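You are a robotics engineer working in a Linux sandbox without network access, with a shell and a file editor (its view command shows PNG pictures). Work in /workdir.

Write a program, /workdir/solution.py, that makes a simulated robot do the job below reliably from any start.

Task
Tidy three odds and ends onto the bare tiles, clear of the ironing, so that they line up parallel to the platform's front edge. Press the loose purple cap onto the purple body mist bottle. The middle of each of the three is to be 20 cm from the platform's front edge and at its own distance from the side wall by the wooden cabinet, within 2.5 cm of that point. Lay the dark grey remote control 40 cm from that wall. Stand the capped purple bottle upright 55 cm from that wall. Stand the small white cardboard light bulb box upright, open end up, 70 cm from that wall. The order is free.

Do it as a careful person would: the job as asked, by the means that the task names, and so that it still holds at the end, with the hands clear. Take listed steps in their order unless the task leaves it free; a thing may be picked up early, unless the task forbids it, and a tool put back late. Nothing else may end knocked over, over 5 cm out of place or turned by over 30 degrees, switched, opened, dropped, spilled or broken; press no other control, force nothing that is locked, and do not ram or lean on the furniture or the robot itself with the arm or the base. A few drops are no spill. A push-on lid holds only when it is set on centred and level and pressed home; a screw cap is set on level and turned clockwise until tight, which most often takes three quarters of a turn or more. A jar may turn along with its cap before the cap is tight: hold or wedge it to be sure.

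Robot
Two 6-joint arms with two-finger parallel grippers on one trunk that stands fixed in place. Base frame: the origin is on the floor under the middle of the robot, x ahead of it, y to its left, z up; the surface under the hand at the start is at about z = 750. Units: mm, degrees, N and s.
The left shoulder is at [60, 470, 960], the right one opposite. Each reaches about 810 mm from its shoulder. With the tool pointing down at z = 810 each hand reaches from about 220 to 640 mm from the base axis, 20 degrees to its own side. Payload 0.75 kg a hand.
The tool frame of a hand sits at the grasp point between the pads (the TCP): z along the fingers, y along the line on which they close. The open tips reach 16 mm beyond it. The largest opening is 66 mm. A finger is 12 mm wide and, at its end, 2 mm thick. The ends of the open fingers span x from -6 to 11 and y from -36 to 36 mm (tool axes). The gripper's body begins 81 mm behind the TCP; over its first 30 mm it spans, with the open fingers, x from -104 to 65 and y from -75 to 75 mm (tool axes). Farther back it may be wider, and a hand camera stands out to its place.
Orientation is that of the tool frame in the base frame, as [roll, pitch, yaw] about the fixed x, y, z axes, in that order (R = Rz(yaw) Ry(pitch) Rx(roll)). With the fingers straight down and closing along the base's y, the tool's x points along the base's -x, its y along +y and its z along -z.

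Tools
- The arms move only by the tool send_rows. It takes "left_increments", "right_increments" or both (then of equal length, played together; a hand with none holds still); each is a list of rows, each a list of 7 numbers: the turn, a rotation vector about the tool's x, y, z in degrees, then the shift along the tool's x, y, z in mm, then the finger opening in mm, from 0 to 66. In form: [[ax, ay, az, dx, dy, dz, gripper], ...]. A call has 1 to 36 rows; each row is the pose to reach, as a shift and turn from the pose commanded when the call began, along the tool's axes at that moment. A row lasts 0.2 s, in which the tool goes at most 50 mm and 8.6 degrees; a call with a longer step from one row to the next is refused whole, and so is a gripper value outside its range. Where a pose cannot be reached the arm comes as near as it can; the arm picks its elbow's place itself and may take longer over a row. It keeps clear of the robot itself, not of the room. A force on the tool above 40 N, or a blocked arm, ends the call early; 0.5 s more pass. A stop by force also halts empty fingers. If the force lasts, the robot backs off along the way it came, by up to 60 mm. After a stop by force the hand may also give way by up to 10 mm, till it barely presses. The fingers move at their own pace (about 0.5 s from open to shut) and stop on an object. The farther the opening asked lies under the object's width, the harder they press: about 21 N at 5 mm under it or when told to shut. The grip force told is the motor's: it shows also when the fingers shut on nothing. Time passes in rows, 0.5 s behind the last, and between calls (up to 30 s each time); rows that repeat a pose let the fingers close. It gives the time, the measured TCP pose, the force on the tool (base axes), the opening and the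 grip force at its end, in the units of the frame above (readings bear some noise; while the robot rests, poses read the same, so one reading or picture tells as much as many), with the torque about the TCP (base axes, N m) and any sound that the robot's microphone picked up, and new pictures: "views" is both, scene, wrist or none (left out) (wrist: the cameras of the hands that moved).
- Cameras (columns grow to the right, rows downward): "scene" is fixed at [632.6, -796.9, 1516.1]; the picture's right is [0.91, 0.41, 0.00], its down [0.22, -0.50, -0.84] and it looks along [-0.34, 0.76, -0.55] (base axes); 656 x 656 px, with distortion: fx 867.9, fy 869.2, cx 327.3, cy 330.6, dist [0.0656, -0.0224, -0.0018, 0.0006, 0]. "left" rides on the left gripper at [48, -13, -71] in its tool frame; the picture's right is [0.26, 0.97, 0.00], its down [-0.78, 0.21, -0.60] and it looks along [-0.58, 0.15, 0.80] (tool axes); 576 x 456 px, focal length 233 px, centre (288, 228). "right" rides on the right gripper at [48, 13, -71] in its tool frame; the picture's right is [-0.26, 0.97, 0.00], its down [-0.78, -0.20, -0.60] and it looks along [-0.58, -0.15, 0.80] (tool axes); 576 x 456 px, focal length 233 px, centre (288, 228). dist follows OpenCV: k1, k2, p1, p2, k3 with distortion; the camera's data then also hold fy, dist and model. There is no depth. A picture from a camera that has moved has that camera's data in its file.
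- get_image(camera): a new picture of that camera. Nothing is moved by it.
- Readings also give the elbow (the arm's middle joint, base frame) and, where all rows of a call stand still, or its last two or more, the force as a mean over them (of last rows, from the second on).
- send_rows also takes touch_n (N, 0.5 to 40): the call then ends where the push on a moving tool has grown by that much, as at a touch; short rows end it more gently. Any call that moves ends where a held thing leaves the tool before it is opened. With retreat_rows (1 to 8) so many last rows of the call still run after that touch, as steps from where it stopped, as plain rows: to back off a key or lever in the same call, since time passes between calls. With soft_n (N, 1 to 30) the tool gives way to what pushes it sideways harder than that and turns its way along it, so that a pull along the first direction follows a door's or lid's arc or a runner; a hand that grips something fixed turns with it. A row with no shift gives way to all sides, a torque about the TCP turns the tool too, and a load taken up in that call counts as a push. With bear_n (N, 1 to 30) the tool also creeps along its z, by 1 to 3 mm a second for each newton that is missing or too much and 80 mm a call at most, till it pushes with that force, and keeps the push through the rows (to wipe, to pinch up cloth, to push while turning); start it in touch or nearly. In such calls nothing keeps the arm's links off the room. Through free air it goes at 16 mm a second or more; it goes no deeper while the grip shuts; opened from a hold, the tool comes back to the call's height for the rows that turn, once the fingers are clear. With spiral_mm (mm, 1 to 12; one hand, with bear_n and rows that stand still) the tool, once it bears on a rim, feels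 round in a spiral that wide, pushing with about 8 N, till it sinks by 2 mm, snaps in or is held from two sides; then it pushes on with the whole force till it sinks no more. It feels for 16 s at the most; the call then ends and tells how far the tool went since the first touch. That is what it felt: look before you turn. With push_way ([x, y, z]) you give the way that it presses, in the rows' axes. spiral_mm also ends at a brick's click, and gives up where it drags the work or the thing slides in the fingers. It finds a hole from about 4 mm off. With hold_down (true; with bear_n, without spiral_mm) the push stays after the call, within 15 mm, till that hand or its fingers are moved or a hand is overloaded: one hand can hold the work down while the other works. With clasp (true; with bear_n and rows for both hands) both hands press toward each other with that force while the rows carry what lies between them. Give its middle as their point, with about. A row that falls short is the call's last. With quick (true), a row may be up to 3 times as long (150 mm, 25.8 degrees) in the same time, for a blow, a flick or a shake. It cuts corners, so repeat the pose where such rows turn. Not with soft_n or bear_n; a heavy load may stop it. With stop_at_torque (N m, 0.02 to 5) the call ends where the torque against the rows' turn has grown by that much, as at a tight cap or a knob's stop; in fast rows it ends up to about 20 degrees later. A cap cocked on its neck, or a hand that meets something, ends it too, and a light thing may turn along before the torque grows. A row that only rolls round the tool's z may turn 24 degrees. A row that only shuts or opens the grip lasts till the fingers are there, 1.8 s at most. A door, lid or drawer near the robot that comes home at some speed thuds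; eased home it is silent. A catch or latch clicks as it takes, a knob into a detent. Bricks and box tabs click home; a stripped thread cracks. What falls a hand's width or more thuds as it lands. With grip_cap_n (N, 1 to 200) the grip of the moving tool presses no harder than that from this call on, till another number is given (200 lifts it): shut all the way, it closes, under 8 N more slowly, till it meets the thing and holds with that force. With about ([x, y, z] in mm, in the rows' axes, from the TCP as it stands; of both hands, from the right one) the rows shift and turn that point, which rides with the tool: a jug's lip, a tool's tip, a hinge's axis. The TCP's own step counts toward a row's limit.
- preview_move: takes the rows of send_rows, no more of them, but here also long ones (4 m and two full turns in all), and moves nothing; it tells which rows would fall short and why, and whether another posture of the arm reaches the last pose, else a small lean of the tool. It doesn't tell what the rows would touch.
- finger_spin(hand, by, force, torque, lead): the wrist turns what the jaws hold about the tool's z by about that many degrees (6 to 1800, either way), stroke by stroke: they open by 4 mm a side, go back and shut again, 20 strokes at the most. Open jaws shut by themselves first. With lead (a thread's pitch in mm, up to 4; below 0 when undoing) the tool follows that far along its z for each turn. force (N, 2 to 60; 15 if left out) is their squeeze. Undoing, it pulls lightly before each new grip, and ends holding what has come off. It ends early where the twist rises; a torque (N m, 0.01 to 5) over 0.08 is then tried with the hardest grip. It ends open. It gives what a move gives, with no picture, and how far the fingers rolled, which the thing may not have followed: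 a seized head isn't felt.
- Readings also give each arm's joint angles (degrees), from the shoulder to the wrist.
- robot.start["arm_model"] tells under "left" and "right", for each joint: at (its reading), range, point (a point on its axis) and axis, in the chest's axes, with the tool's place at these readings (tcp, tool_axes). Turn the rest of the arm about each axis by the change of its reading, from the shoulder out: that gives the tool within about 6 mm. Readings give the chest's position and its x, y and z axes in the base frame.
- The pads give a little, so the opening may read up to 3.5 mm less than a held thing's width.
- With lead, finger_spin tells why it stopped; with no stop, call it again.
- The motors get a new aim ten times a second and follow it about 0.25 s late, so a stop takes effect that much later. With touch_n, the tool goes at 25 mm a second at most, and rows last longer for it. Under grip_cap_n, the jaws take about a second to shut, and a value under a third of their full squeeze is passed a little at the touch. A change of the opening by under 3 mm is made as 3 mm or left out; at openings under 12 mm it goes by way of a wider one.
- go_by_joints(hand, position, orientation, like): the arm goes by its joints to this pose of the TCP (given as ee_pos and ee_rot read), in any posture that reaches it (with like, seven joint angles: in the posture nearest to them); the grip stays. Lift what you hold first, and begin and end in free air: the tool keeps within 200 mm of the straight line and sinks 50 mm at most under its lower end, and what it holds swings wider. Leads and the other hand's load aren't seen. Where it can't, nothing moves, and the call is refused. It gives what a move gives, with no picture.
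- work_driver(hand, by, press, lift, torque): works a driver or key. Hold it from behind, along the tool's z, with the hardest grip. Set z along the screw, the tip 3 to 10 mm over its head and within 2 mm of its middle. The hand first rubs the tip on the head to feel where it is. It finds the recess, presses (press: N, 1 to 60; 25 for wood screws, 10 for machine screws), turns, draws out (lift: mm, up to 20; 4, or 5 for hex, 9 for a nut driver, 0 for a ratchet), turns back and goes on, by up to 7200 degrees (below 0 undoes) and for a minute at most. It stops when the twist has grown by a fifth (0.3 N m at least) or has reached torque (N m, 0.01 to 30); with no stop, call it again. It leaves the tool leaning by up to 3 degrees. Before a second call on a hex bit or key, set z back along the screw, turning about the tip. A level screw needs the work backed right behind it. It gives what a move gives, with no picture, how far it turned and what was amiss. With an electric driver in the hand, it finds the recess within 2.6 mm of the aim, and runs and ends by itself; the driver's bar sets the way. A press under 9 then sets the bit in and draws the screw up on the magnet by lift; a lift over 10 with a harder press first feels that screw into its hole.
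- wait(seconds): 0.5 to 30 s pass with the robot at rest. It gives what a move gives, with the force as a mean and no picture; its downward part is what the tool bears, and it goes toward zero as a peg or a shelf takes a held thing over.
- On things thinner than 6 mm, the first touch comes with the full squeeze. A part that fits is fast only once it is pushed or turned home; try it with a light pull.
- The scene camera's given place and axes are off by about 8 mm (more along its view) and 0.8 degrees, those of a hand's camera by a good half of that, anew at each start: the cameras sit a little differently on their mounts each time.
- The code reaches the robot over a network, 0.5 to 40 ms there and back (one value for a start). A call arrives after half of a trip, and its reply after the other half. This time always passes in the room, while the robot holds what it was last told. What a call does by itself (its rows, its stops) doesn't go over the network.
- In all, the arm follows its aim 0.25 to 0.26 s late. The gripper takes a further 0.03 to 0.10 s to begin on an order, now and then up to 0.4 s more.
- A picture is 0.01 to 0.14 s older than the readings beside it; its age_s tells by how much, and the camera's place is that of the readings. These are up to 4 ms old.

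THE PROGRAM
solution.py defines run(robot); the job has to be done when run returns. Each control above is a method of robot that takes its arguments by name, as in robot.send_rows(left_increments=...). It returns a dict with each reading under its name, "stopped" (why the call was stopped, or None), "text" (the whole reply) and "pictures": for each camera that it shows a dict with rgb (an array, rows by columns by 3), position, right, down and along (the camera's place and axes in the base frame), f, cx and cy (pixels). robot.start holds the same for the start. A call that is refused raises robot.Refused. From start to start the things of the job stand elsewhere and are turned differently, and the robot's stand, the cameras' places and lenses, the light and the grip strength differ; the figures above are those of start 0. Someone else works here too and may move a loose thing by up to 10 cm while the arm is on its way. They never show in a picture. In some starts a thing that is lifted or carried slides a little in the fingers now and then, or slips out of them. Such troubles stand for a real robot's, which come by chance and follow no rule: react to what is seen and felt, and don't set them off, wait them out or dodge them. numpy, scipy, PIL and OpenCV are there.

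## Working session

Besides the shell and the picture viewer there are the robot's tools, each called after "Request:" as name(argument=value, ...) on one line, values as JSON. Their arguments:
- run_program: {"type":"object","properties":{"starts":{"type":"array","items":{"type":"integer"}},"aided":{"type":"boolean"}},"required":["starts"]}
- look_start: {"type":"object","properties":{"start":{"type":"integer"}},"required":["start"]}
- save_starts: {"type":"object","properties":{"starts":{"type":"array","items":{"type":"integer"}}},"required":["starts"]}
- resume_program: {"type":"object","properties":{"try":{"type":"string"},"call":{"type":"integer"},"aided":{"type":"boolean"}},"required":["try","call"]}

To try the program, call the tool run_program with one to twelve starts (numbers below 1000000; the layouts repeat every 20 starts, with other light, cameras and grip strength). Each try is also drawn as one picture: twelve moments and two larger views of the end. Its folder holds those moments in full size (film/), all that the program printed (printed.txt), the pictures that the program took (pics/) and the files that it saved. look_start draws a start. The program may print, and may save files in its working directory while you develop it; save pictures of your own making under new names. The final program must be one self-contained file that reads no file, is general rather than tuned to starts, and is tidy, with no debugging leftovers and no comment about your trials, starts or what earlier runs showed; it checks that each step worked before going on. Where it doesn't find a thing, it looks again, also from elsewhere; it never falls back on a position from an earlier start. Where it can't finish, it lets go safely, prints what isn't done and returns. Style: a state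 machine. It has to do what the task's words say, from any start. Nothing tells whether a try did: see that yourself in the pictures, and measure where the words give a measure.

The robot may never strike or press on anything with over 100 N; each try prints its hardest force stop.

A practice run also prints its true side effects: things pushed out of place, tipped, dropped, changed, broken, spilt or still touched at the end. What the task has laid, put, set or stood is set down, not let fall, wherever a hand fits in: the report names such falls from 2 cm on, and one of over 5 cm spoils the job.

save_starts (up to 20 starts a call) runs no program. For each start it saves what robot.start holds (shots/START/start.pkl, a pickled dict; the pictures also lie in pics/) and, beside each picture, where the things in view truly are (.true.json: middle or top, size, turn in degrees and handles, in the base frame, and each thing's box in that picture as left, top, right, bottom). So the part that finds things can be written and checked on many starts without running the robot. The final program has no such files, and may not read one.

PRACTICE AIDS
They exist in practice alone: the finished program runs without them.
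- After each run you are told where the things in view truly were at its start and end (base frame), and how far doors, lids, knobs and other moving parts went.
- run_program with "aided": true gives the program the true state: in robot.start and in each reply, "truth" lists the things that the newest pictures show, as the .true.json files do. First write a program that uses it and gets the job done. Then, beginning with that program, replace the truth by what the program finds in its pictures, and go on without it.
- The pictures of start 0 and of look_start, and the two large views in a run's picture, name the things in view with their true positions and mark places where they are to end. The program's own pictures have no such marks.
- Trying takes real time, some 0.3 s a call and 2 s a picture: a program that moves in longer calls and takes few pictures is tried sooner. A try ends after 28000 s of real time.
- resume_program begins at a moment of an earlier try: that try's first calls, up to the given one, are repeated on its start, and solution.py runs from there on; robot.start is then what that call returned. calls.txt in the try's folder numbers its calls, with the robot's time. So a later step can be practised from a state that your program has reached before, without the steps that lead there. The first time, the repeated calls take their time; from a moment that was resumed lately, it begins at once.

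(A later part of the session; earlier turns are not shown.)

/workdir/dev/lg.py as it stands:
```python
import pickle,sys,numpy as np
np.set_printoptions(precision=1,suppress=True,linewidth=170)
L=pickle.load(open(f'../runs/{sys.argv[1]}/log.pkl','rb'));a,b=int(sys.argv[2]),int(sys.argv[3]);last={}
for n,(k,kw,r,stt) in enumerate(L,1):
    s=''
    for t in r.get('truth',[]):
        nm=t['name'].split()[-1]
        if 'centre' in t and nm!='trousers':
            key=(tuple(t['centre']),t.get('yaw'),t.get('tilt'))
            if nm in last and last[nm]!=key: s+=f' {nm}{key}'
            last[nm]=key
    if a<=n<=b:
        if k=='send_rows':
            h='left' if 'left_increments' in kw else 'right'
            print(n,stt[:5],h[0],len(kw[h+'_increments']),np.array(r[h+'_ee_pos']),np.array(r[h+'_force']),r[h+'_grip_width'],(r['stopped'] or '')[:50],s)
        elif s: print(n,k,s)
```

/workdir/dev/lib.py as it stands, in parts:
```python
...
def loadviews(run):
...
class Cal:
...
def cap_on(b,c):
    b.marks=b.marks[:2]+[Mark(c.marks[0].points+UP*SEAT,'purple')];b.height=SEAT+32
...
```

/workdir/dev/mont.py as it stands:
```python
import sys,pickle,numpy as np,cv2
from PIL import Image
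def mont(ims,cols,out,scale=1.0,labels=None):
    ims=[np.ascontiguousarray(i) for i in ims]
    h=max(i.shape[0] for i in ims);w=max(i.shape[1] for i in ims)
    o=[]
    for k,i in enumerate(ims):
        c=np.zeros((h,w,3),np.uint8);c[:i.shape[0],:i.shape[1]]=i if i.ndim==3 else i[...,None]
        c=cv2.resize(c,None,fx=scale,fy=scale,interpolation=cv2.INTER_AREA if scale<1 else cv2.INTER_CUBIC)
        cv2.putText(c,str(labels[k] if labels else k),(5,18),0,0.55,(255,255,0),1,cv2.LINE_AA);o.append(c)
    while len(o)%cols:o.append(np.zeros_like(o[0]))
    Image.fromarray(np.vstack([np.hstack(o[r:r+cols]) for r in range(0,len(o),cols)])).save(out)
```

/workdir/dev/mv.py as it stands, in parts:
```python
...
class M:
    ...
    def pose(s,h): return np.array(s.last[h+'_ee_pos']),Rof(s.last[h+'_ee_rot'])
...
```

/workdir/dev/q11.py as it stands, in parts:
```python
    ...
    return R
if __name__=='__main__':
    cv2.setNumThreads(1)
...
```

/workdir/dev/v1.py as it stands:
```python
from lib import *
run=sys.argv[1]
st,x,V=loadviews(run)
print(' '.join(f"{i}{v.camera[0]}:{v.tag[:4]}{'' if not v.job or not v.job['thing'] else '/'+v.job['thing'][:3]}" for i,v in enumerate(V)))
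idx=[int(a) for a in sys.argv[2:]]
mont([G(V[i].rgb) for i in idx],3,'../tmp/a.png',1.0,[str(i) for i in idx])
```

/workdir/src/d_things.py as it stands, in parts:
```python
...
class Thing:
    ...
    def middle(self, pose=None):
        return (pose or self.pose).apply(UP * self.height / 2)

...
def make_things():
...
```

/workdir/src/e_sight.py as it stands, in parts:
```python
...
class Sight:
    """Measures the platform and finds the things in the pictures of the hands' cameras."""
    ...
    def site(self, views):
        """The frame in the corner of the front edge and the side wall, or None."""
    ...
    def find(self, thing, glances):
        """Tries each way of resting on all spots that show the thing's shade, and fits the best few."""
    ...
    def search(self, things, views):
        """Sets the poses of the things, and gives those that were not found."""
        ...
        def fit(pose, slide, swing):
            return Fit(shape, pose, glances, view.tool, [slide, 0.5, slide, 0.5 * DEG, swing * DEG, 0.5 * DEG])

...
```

Request:
run_program(starts=[100,101,102,103,104,105,106,107,108,109,110,111])

```text
start 100: the program ran to its end; ended at 295 s after 219 calls; force stops 0; side effects: none; picture: runs/017_start100/film.png
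truly, at the start (base frame, mm): body mist bottle middle [432.0, 27.0, 818.0], turned 69.0 degrees; remote control middle [374.0, 424.0, 759.0], turned -70.0 degrees; tiled platform top [770.0, -70.0, 750.0], turned -90.0 degrees; light bulb box middle [262.0, -140.0, 809.0], turned 170.0 degrees; body mist cap middle [320.0, -50.0, 766.0], turned -90.0 degrees; pink eraser middle [300.0, -280.0, 755.0], turned -90.0 degrees
truly, at the end (base frame, mm): body mist bottle middle [412.0, 130.0, 818.0], turned 69.0 degrees; remote control middle [411.0, 282.0, 759.0], turned 180.0 degrees; light bulb box middle [409.0, -20.0, 809.0], turned -180.0 degrees; body mist cap middle [412.0, 130.0, 883.0], turned -45.0 degrees; pink eraser middle [300.0, -280.0, 755.0], turned -90.0 degrees
MOVE 20 left bottle [434.  27.] az -45 t 15 -> [412. 132.] az -45 t 15 via 0
MOVE 61 left cap [322. -50.] az -90 t 22 -> [414. 131.] az -45 t 22 via 0
   # 96 ['heard: snap']
MOVE 111 right box [ 264. -140.] az 80 t 8 -> [412. -18.] az 90 t 7 via 0
MOVE 161 left remote [376. 424.] az 20 t -0 -> [412. 282.] az -90 t 0 via 0
approach: the remote is not where it was
MOVE 179 left remote [389. 498.] az 24 t -0 -> [412. 282.] az -90 t 0 via 0
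All done.
cpu 61 pics 80

start 101: the program ran to its end; ended at 312 s after 233 calls; force stops 0; side effects: none; picture: runs/017_start101/film.png
truly, at the start (base frame, mm): body mist bottle middle [480.0, 33.0, 819.0], turned -4.0 degrees; remote control middle [310.0, 486.0, 759.0], turned -70.0 degrees; tiled platform top [770.0, -70.0, 750.0], turned -90.0 degrees; light bulb box middle [285.0, -168.0, 809.0], turned -167.0 degrees; body mist cap middle [320.0, -50.0, 766.0], turned -90.0 degrees; pink eraser middle [300.0, -280.0, 755.0], turned -90.0 degrees
truly, at the end (base frame, mm): body mist bottle middle [409.0, 132.0, 818.0], turned -4.0 degrees; remote control middle [410.0, 285.0, 759.0], turned 180.0 degrees; light bulb box middle [410.0, -13.0, 809.0], turned -180.0 degrees; body mist cap middle [409.0, 132.0, 883.0], turned -45.0 degrees; pink eraser middle [300.0, -280.0, 755.0], turned -90.0 degrees
MOVE 20 left bottle [475.  30.] az -45 t 17 -> [406. 130.] az -45 t 15 via 0
approach: the fingers met something on their way down to the bottle
MOVE 43 left bottle [475.  30.] az -45 t 17 -> [406. 130.] az -45 t 15 via 0
MOVE 84 left cap [316. -52.] az -90 t 22 -> [405. 130.] az -45 t 23 via 0
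   # 119 ['heard: snap']
MOVE 134 right box [ 280. -169.] az 103 t 15 -> [405. -20.] az 90 t 15 via 0
MOVE 193 left remote [310. 484.] az 20 t 0 -> [407. 280.] az -90 t 0 via 0
All done.
cpu 60 pics 80

start 102: the program ran to its end; ended at 298 s after 215 calls; force stops 0; side effects: none; picture: runs/017_start102/film.png
truly, at the start (base frame, mm): body mist bottle middle [495.0, -59.0, 818.0], turned 131.0 degrees; remote control middle [397.0, 292.0, 759.0], turned -70.0 degrees; tiled platform top [820.0, -120.0, 750.0], turned -90.0 degrees; light bulb box middle [365.0, -240.0, 809.0], turned 1.0 degrees; body mist cap middle [370.0, -100.0, 766.0], turned -90.0 degrees; pink eraser middle [350.0, -330.0, 755.0], turned -90.0 degrees
truly, at the end (base frame, mm): body mist bottle middle [460.0, 82.0, 818.0], turned 131.0 degrees; remote control middle [460.0, 232.0, 759.0], turned 180.0 degrees; light bulb box middle [460.0, -70.0, 809.0], turned 1.0 degrees; pink eraser middle [350.0, -330.0, 755.0], turned -90.0 degrees; body mist cap middle [460.0, 82.0, 883.0], turned -77.0 degrees
MOVE 20 right bottle [491. -57.] az 60 t 30 -> [455.  81.] az 60 t 30 via 0
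MOVE 61 left cap [365. -99.] az -75 t 30 -> [456.  84.] az -60 t 30 via 0
   # 95 ['heard: snap']
MOVE 110 right box [ 359. -238.] az 0 t 7 -> [455. -69.] az 0 t 7 via 0
MOVE 159 left remote [393. 293.] az 20 t 8 -> [455. 231.] az -90 t 7 via 0
approach: the remote is not where it was
MOVE 177 left remote [353. 212.] az 19 t 8 -> [455. 231.] az -90 t 7 via 0
All done.
cpu 58 pics 79

start 103: the program ran to its end; ended at 264 s after 201 calls; force stops 0; side effects: none; picture: runs/017_start103/film.png
truly, at the start (base frame, mm): body mist bottle middle [480.0, 34.0, 819.0], turned -122.0 degrees; remote control middle [320.0, 485.0, 759.0], turned -70.0 degrees; tiled platform top [770.0, -70.0, 750.0], turned -90.0 degrees; light bulb box middle [366.0, -140.0, 809.0], turned 144.0 degrees; body mist cap middle [320.0, -50.0, 766.0], turned -90.0 degrees; pink eraser middle [300.0, -280.0, 755.0], turned -90.0 degrees
truly, at the end (base frame, mm): body mist bottle middle [409.0, 133.0, 818.0], turned -125.0 degrees; remote control middle [409.0, 285.0, 759.0], turned -180.0 degrees; tiled platform top [770.0, -70.0, 750.0], turned -90.0 degrees; light bulb box middle [410.0, -17.0, 809.0], turned 179.0 degrees; body mist cap middle [409.0, 133.0, 883.0], turned -91.0 degrees; pink eraser middle [300.0, -280.0, 755.0], turned -90.0 degrees
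MOVE 20 left bottle [482.  29.] az -45 t 18 -> [412. 129.] az -46 t 15 via 0
MOVE 64 left cap [322. -54.] az -45 t 22 -> [412. 129.] az -46 t 22 via 0
   # 96 ['heard: snap']
MOVE 111 right box [ 367. -143.] az 53 t 15 -> [411. -21.] az 89 t 15 via 0
MOVE 161 left remote [326. 481.] az 20 t -0 -> [414. 279.] az -91 t 0 via 0
All done.
cpu 52 pics 72

start 104: the program ran to its end; ended at 275 s after 202 calls; force stops 0; side effects: none; picture: runs/017_start104/film.png
truly, at the start (base frame, mm): body mist bottle middle [510.0, -113.0, 818.0], turned -108.0 degrees; remote control middle [342.0, 243.0, 759.0], turned -70.0 degrees; tiled platform top [820.0, -120.0, 750.0], turned -90.0 degrees; light bulb box middle [347.0, -225.0, 809.0], turned 59.0 degrees; body mist cap middle [370.0, -100.0, 766.0], turned -90.0 degrees; pink eraser middle [350.0, -330.0, 755.0], turned -90.0 degrees
truly, at the end (base frame, mm): body mist bottle middle [459.0, 83.0, 818.0], turned -108.0 degrees; remote control middle [459.0, 231.0, 759.0], turned -180.0 degrees; light bulb box middle [460.0, -70.0, 809.0], turned 90.0 degrees; pink eraser middle [350.0, -330.0, 755.0], turned -90.0 degrees; body mist cap middle [459.0, 83.0, 883.0], turned -84.0 degrees
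MOVE 20 right bottle [ 513. -115.] az 60 t 30 -> [461.  78.] az 60 t 30 via 0
MOVE 62 left cap [ 373. -102.] az -75 t 30 -> [462.  81.] az -60 t 30 via 0
   # 95 ['heard: snap']
MOVE 110 right box [ 343. -227.] az 1 t 7 -> [461. -72.] az -0 t 7 via 0
MOVE 164 left remote [347. 241.] az 20 t 8 -> [462. 228.] az -90 t 7 via 0
All done.
cpu 53 pics 73

start 105: the program ran to its end; ended at 342 s after 245 calls; force stops 0; side effects: none; picture: runs/017_start105/film.png
truly, at the start (base frame, mm): body mist bottle middle [319.0, 88.0, 818.0], turned -137.0 degrees; remote control middle [274.0, 343.0, 759.0], turned -70.0 degrees; tiled platform top [770.0, -20.0, 750.0], turned -90.0 degrees; light bulb box middle [408.0, -188.0, 809.0], turned -19.0 degrees; body mist cap middle [320.0, 0.0, 766.0], turned -90.0 degrees; pink eraser middle [300.0, -230.0, 755.0], turned -90.0 degrees
truly, at the end (base frame, mm): body mist bottle middle [412.0, 180.0, 818.0], turned -124.0 degrees; remote control middle [410.0, 336.0, 759.0], turned -180.0 degrees; tiled platform top [770.0, -20.0, 750.0], turned -90.0 degrees; light bulb box middle [412.0, 36.0, 809.0], turned -1.0 degrees; body mist cap middle [412.0, 180.0, 883.0], turned -71.0 degrees; pink eraser middle [300.0, -230.0, 755.0], turned -90.0 degrees
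MOVE 20 left bottle [315.  87.] az -60 t 15 -> [406. 183.] az -45 t 15 via 0
grip: the bottle has slid in the fingers
MOVE 56 left bottle [311.  93.] az -60 t 15 -> [406. 183.] az -45 t 15 via 0
MOVE 98 left cap [316.  -1.] az -60 t 15 -> [407. 181.] az -45 t 15 via 0
   # 129 ['heard: snap']
MOVE 144 right box [ 405. -189.] az 72 t 15 -> [406.  33.] az 90 t 15 via 0
MOVE 189 left remote [269. 342.] az 20 t -15 -> [406. 333.] az 90 t -15 via 0
approach: the remote is not where it was
MOVE 207 left remote [361. 303.] az 22 t -0 -> [406. 333.] az -90 t 0 via 1
All done.
cpu 73 pics 91

start 106: the program ran to its end; ended at 268 s after 197 calls; force stops 0; side effects: none; picture: runs/017_start106/film.png
truly, at the start (base frame, mm): body mist bottle middle [478.0, 130.0, 819.0], turned -123.0 degrees; remote control middle [313.0, 401.0, 759.0], turned -70.0 degrees; tiled platform top [770.0, -20.0, 750.0], turned -90.0 degrees; light bulb box middle [405.0, -4.0, 809.0], turned -131.0 degrees; body mist cap middle [320.0, 0.0, 766.0], turned -90.0 degrees; pink eraser middle [300.0, -230.0, 755.0], turned -90.0 degrees
truly, at the end (base frame, mm): body mist bottle middle [411.0, 184.0, 818.0], turned -123.0 degrees; remote control middle [409.0, 335.0, 759.0], turned -180.0 degrees; light bulb box middle [411.0, 36.0, 809.0], turned -90.0 degrees; body mist cap middle [411.0, 184.0, 883.0], turned -90.0 degrees; pink eraser middle [300.0, -230.0, 755.0], turned -90.0 degrees
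MOVE 20 left bottle [474. 127.] az -45 t 17 -> [407. 182.] az -45 t 15 via 0
MOVE 62 left cap [317.  -2.] az -30 t 22 -> [408. 181.] az -30 t 22 via 0
   # 98 ['heard: snap']
MOVE 113 right box [402.  -6.] az 47 t 23 -> [406.  32.] az 90 t 22 via 0
MOVE 159 left remote [313. 399.] az 19 t 0 -> [408. 332.] az -90 t 0 via 0
All done.
cpu 53 pics 71

start 107: the program ran to its end; ended at 261 s after 197 calls; force stops 0; side effects: none; picture: runs/017_start107/film.png
truly, at the start (base frame, mm): body mist bottle middle [491.0, 31.0, 818.0], turned -36.0 degrees; remote control middle [455.0, 456.0, 759.0], turned -70.0 degrees; tiled platform top [820.0, -20.0, 750.0], turned -90.0 degrees; light bulb box middle [461.0, -58.0, 809.0], turned -66.0 degrees; body mist cap middle [370.0, 0.0, 766.0], turned -90.0 degrees; pink eraser middle [350.0, -230.0, 755.0], turned -90.0 degrees
truly, at the end (base frame, mm): body mist bottle middle [460.0, 183.0, 818.0], turned -35.0 degrees; remote control middle [460.0, 336.0, 759.0], turned 180.0 degrees; tiled platform top [820.0, -20.0, 750.0], turned -90.0 degrees; light bulb box middle [457.0, 34.0, 809.0], turned -45.0 degrees; body mist cap middle [460.0, 183.0, 883.0], turned -83.0 degrees; pink eraser middle [350.0, -230.0, 755.0], turned -90.0 degrees
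MOVE 20 left bottle [489.  33.] az -60 t 23 -> [457. 186.] az -60 t 22 via 0
MOVE 65 left cap [368.   2.] az -30 t 23 -> [459. 185.] az -30 t 22 via 0
   # 97 ['heard: snap']
MOVE 112 right box [459. -55.] az 22 t 23 -> [457.  36.] az 45 t 22 via 0
MOVE 159 left remote [453. 458.] az 20 t 7 -> [457. 336.] az -90 t 7 via 0
All done.
cpu 52 pics 71

start 108: the program ran to its end; ended at 299 s after 225 calls; force stops 0; side effects: none; picture: runs/017_start108/film.png
truly, at the start (base frame, mm): body mist bottle middle [411.0, 79.0, 818.0], turned -43.0 degrees; remote control middle [409.0, 323.0, 759.0], turned -70.0 degrees; tiled platform top [820.0, -120.0, 750.0], turned -90.0 degrees; light bulb box middle [324.0, -229.0, 809.0], turned 145.0 degrees; body mist cap middle [370.0, -100.0, 766.0], turned -90.0 degrees; pink eraser middle [350.0, -330.0, 755.0], turned -90.0 degrees
truly, at the end (base frame, mm): body mist bottle middle [458.0, 80.0, 818.0], turned -42.0 degrees; remote control middle [460.0, 231.0, 759.0], turned 180.0 degrees; light bulb box middle [462.0, -67.0, 809.0], turned 180.0 degrees; pink eraser middle [350.0, -330.0, 755.0], turned -90.0 degrees; body mist cap middle [458.0, 80.0, 883.0], turned -75.0 degrees
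MOVE 20 left bottle [411.  81.] az -45 t 15 -> [459.  81.] az -45 t 15 via 0
MOVE 62 left cap [370. -99.] az -75 t 30 -> [460.  82.] az -60 t 30 via 0
   # 104 ['heard: snap']
MOVE 119 right box [ 325. -228.] az 55 t 8 -> [459. -69.] az 90 t 7 via 0
MOVE 169 left remote [410. 325.] az 20 t 7 -> [459. 231.] az -90 t 7 via 0
approach: the remote is not where it was
MOVE 187 left remote [390. 381.] az 20 t 0 -> [459. 231.] az -90 t 0 via 0
All done.
cpu 61 pics 79

start 109: the program ran to its end; ended at 267 s after 203 calls; force stops 0; side effects: none; picture: runs/017_start109/film.png
truly, at the start (base frame, mm): body mist bottle middle [374.0, 128.0, 818.0], turned -151.0 degrees; remote control middle [279.0, 363.0, 759.0], turned -70.0 degrees; tiled platform top [770.0, -20.0, 750.0], turned -90.0 degrees; light bulb box middle [302.0, -156.0, 809.0], turned 125.0 degrees; body mist cap middle [320.0, 0.0, 766.0], turned -90.0 degrees; pink eraser middle [300.0, -230.0, 755.0], turned -90.0 degrees
truly, at the end (base frame, mm): body mist bottle middle [412.0, 186.0, 818.0], turned -151.0 degrees; remote control middle [412.0, 332.0, 759.0], turned 0.0 degrees; light bulb box middle [411.0, 34.0, 809.0], turned 179.0 degrees; body mist cap middle [412.0, 186.0, 883.0], turned -60.0 degrees; pink eraser middle [300.0, -230.0, 755.0], turned -90.0 degrees
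MOVE 20 left bottle [371. 131.] az -45 t 15 -> [407. 188.] az -45 t 15 via 0
MOVE 62 left cap [318.   3.] az -75 t 15 -> [408. 191.] az -45 t 15 via 0
   # 97 ['heard: snap']
MOVE 112 right box [ 301. -153.] az 35 t 15 -> [408.  38.] az 90 t 15 via 0
MOVE 165 left remote [273. 367.] az 20 t -15 -> [406. 338.] az 90 t -15 via 0
All done.
cpu 52 pics 71

start 110: the program ran to its end; ended at 297 s after 225 calls; force stops 0; side effects: none; picture: runs/017_start110/film.png
truly, at the start (base frame, mm): body mist bottle middle [386.0, -84.0, 818.0], turned -141.0 degrees; remote control middle [342.0, 359.0, 759.0], turned -70.0 degrees; tiled platform top [770.0, -120.0, 750.0], turned -90.0 degrees; light bulb box middle [368.0, -199.0, 809.0], turned 72.0 degrees; body mist cap middle [320.0, -100.0, 766.0], turned -90.0 degrees; pink eraser middle [300.0, -330.0, 755.0], turned -90.0 degrees
truly, at the end (base frame, mm): body mist bottle middle [410.0, 79.0, 818.0], turned -141.0 degrees; remote control middle [410.0, 230.0, 759.0], turned 180.0 degrees; tiled platform top [770.0, -120.0, 750.0], turned -90.0 degrees; light bulb box middle [410.0, -69.0, 809.0], turned 90.0 degrees; pink eraser middle [300.0, -330.0, 755.0], turned -90.0 degrees; body mist cap middle [410.0, 79.0, 883.0], turned -74.0 degrees
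MOVE 20 left bottle [386. -86.] az -60 t 23 -> [409.  79.] az -60 t 23 via 0
MOVE 67 left cap [ 320. -101.] az -60 t 22 -> [410.  78.] az -45 t 23 via 0
   # 100 ['heard: snap']
MOVE 130 right box [ 366. -200.] az 72 t 8 -> [409. -71.] az 90 t 7 via 0
MOVE 183 left remote [342. 357.] az 20 t 0 -> [410. 229.] az -90 t 0 via 0
All done.
cpu 64 pics 82

start 111: the program ran to its end; ended at 282 s after 202 calls; force stops 0; side effects: none; picture: runs/017_start111/film.png
truly, at the start (base frame, mm): body mist bottle middle [395.0, 2.0, 818.0], turned 40.0 degrees; remote control middle [357.0, 390.0, 759.0], turned -70.0 degrees; tiled platform top [770.0, -120.0, 750.0], turned -90.0 degrees; light bulb box middle [273.0, -229.0, 809.0], turned 67.0 degrees; body mist cap middle [320.0, -100.0, 766.0], turned -90.0 degrees; pink eraser middle [300.0, -330.0, 755.0], turned -90.0 degrees
truly, at the end (base frame, mm): body mist bottle middle [409.0, 80.0, 818.0], turned 39.0 degrees; remote control middle [410.0, 230.0, 759.0], turned 180.0 degrees; light bulb box middle [412.0, -70.0, 809.0], turned 90.0 degrees; pink eraser middle [300.0, -330.0, 755.0], turned -90.0 degrees; body mist cap middle [409.0, 80.0, 883.0], turned -45.0 degrees
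MOVE 29 left bottle [398.  -3.] az -45 t 15 -> [414.  76.] az -45 t 15 via 0
MOVE 71 left cap [ 322. -104.] az -90 t 22 -> [412.  76.] az -45 t 22 via 0
   # 100 ['heard: snap']
MOVE 115 right box [ 274. -233.] az 67 t 8 -> [414. -74.] az 90 t 7 via 0
MOVE 164 left remote [363. 386.] az 20 t -0 -> [415. 226.] az -90 t 0 via 0
All done.
cpu 59 pics 77
```

```bash
cd /workdir; mkdir -p keep; cat src/*.py > keep/v1.py; cd dev; python lg.py 017_start101 22 31; echo; cat ../runs/017_start108/states.txt; echo; python lg.py 017_start108 84 105; cat > r2.py <<'EOF'
from lib import *
def replay(run,a,b,capped):
    st,x,V=loadviews(run);T=make_things();s=Sight(Cal(x),T);print(s.site(V[:14]).p);find=s.find
    def f2(t,g):
        p=find(t,g);se,al,ln,fo=s.fit.last;print('  ',t.name,p is not None,t.middle(s.fit.pose),s.fit.pose.R[2,2].round(2),'seen %.2f alike %.2f edges %.2f'%(se,al/max(se,.01),fo/max(ln,1)));return p
    s.find=f2
    if capped: cap_on(T[0],T[1])
    s.search([t for t in T if not(capped and t.name=='cap')],V[a:b]);return V,s,T
if __name__=='__main__':
    replay('017_start111',8,14,False)
    st,x,V=loadviews('017_start110');print([i for i,v in enumerate(V) if v.tag=='look'])
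    i=[i for i,v in enumerate(V) if v.tag=='look'][6];replay('017_start110',i,i+6,True)
EOF
python r2.py; cat ../runs/017_start111/states.txt
```

```text
23 appro l 3 [479.9  32.2 916.2] [ 4.  -4.8  5.2] 65.9  
25 appro l 2 [476.9  31.5 907.6] [ 21.  -22.8   1.9] 65.9  
26 appro l 2 [476.1  32.  898.9] [ 21.9 -24.    0.1] 65.9  
27 appro l 2 [476.3  32.3 893.2] [-14.3  17.1  -2.8] 65.9  
28 appro l 2 [478.8  27.8 897.5] [0.2 0.5 4.5] 65.9  
29 appro l 1 [478.6  27.7 897.9] [ 8.2 -8.  -1.8] 65.9  
30 let_g l 5 [479.2  26.9 898.5] [ 12.6 -13.6  -1. ] 65.9  
31 let_g l 2 [480.   26.2 917.3] [-2.4  1.5 -9. ] 65.9  

survey@0 decide@20 approach@20 grip@36 carry@40 set_down@42 let_go@48 look@53 decide@62 approach@62 grip@75 carry@80 press@86 let_go@105 look@110 decide@119 approach@119 grip@141 carry@145 set_down@149 let_go@155 look@160 decide@169 approach@169 let_go@173 look@178 decide@187 approach@187 grip@196 carry@200 set_down@204 let_go@210 look@215 decide@224 finish@224 report@225
85 carry l 9 [459.9  80.4 941.7] [ 16.1 -13.2  -0.7] 39.8  
88 press l 3 [460.7  82.2 920.2] [ 3.9 -3.8  6.3] 40.2  
89 press l 1 [459.6  84.3 923.7] [ 15.5 -13.9  -0.5] 41.7  
90 press l 1 [458.9  83.3 922.9] [-14.   12.9  -2.7] 42.1  
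91 press l 1 [461.1  81.3 923.3] [-13.6  12.6  -0.5] 42.1  
93 press l 2 [463.6  81.4 916.3] [ 3.6 -4.2  6.3] 42.1  
94 press l 1 [463.2  83.1 913.4] [ 15.5 -12.9  -3. ] 42.1  
95 press l 1 [462.4  83.2 916.5] [ 16.  -11.5  -2.9] 42.1  
96 press l 1 [461.5  81.2 917. ] [-15.3  11.9  -1.7] 42.1  
97 press l 2 [461.3  80.9 912.4] [ 3.  -2.8  5.8] 42.1  
98 press l 2 [460.8  82.5 905.1] [ 3.7 -3.1  5.6] 42.1  
99 press l 2 [460.2  82.6 897. ] [ 0.1 -0.8  5.8] 42.1  
100 press l 2 [461.   81.8 892.1] [ 4.1 -3.   6.4] 42.1  
101 press l 2 [462.1  81.9 891.9] [-3.   2.9  7.9] 42.1  
102 press l 2 [462.9  81.5 892.1] [ 1.1 -1.2  8.8] 42.1  
103 press l 2 [461.9  81.7 891.7] [-5.8  2.7  8.1] 42.1  
104 press l 2 [461.7  82.5 890.4] [-9.8  6.7  8. ] 42.1  
105 press l 1 [461.6  82.2 890.5] [-8.   7.2 -2. ] 42.1  
[217.8 626.3 751.1]
   bottle True [397.1  -3.5 818.9] 1.0 seen 3.06 alike 0.88 edges 0.73
   cap True [ 321.7 -104.5  766.9] 1.0 seen 2.38 alike 0.96 edges 0.94
   box False [489.2 399.8 781. ] -0.01 seen 3.37 alike 0.73 edges 0.13
   remote True [362.7 385.7 760.1] 1.0 seen 3.19 alike 0.87 edges 0.73
[22, 23, 24, 25, 26, 27, 38, 39, 40, 41, 42, 43, 44, 45, 46, 47, 48, 49, 50, 51, 52, 53, 62, 63, 64, 65, 66, 67, 76, 77, 78, 79, 80, 81]
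[209.7 629.4 751.6]
   bottle True [408.8  77.3 826.8] 1.0 seen 5.72 alike 0.88 edges 0.66
   box False [ 361.  -196.1  811.7] 1.0 seen 4.23 alike 0.54 edges 0.31
   remote True [342.3 357.2 759.6] 1.0 seen 3.00 alike 0.85 edges 0.75
survey@0 look@20 decide@29 approach@29 grip@45 carry@49 set_down@51 let_go@57 look@62 decide@71 approach@71 grip@81 carry@85 press@91 let_go@101 look@106 decide@115 approach@115 grip@136 carry@140 set_down@144 let_go@150 look@155 decide@164 approach@164 grip@173 carry@177 set_down@181 let_go@187 look@192 decide@201 finish@201 report@202
```

```bash
cd /workdir; ls; wc -l src/*; cat build.sh
```

```text
__pycache__
build.sh
dev
keep
pics
runs
shots
solution.py
src
start0
tmp
  163 src/a_base.py
  316 src/b_calib.py
  233 src/c_motion.py
  117 src/d_things.py
  312 src/e_sight.py
  167 src/f_plan.py
  244 src/g_job.py
 1552 total
#!/bin/bash
cd /workdir
if [ "$1" = final ]; then cat src/*.py > solution.py; else cat src/*.py dev/trace.py $2 > solution.py; fi
python -m py_compile solution.py && echo built
```

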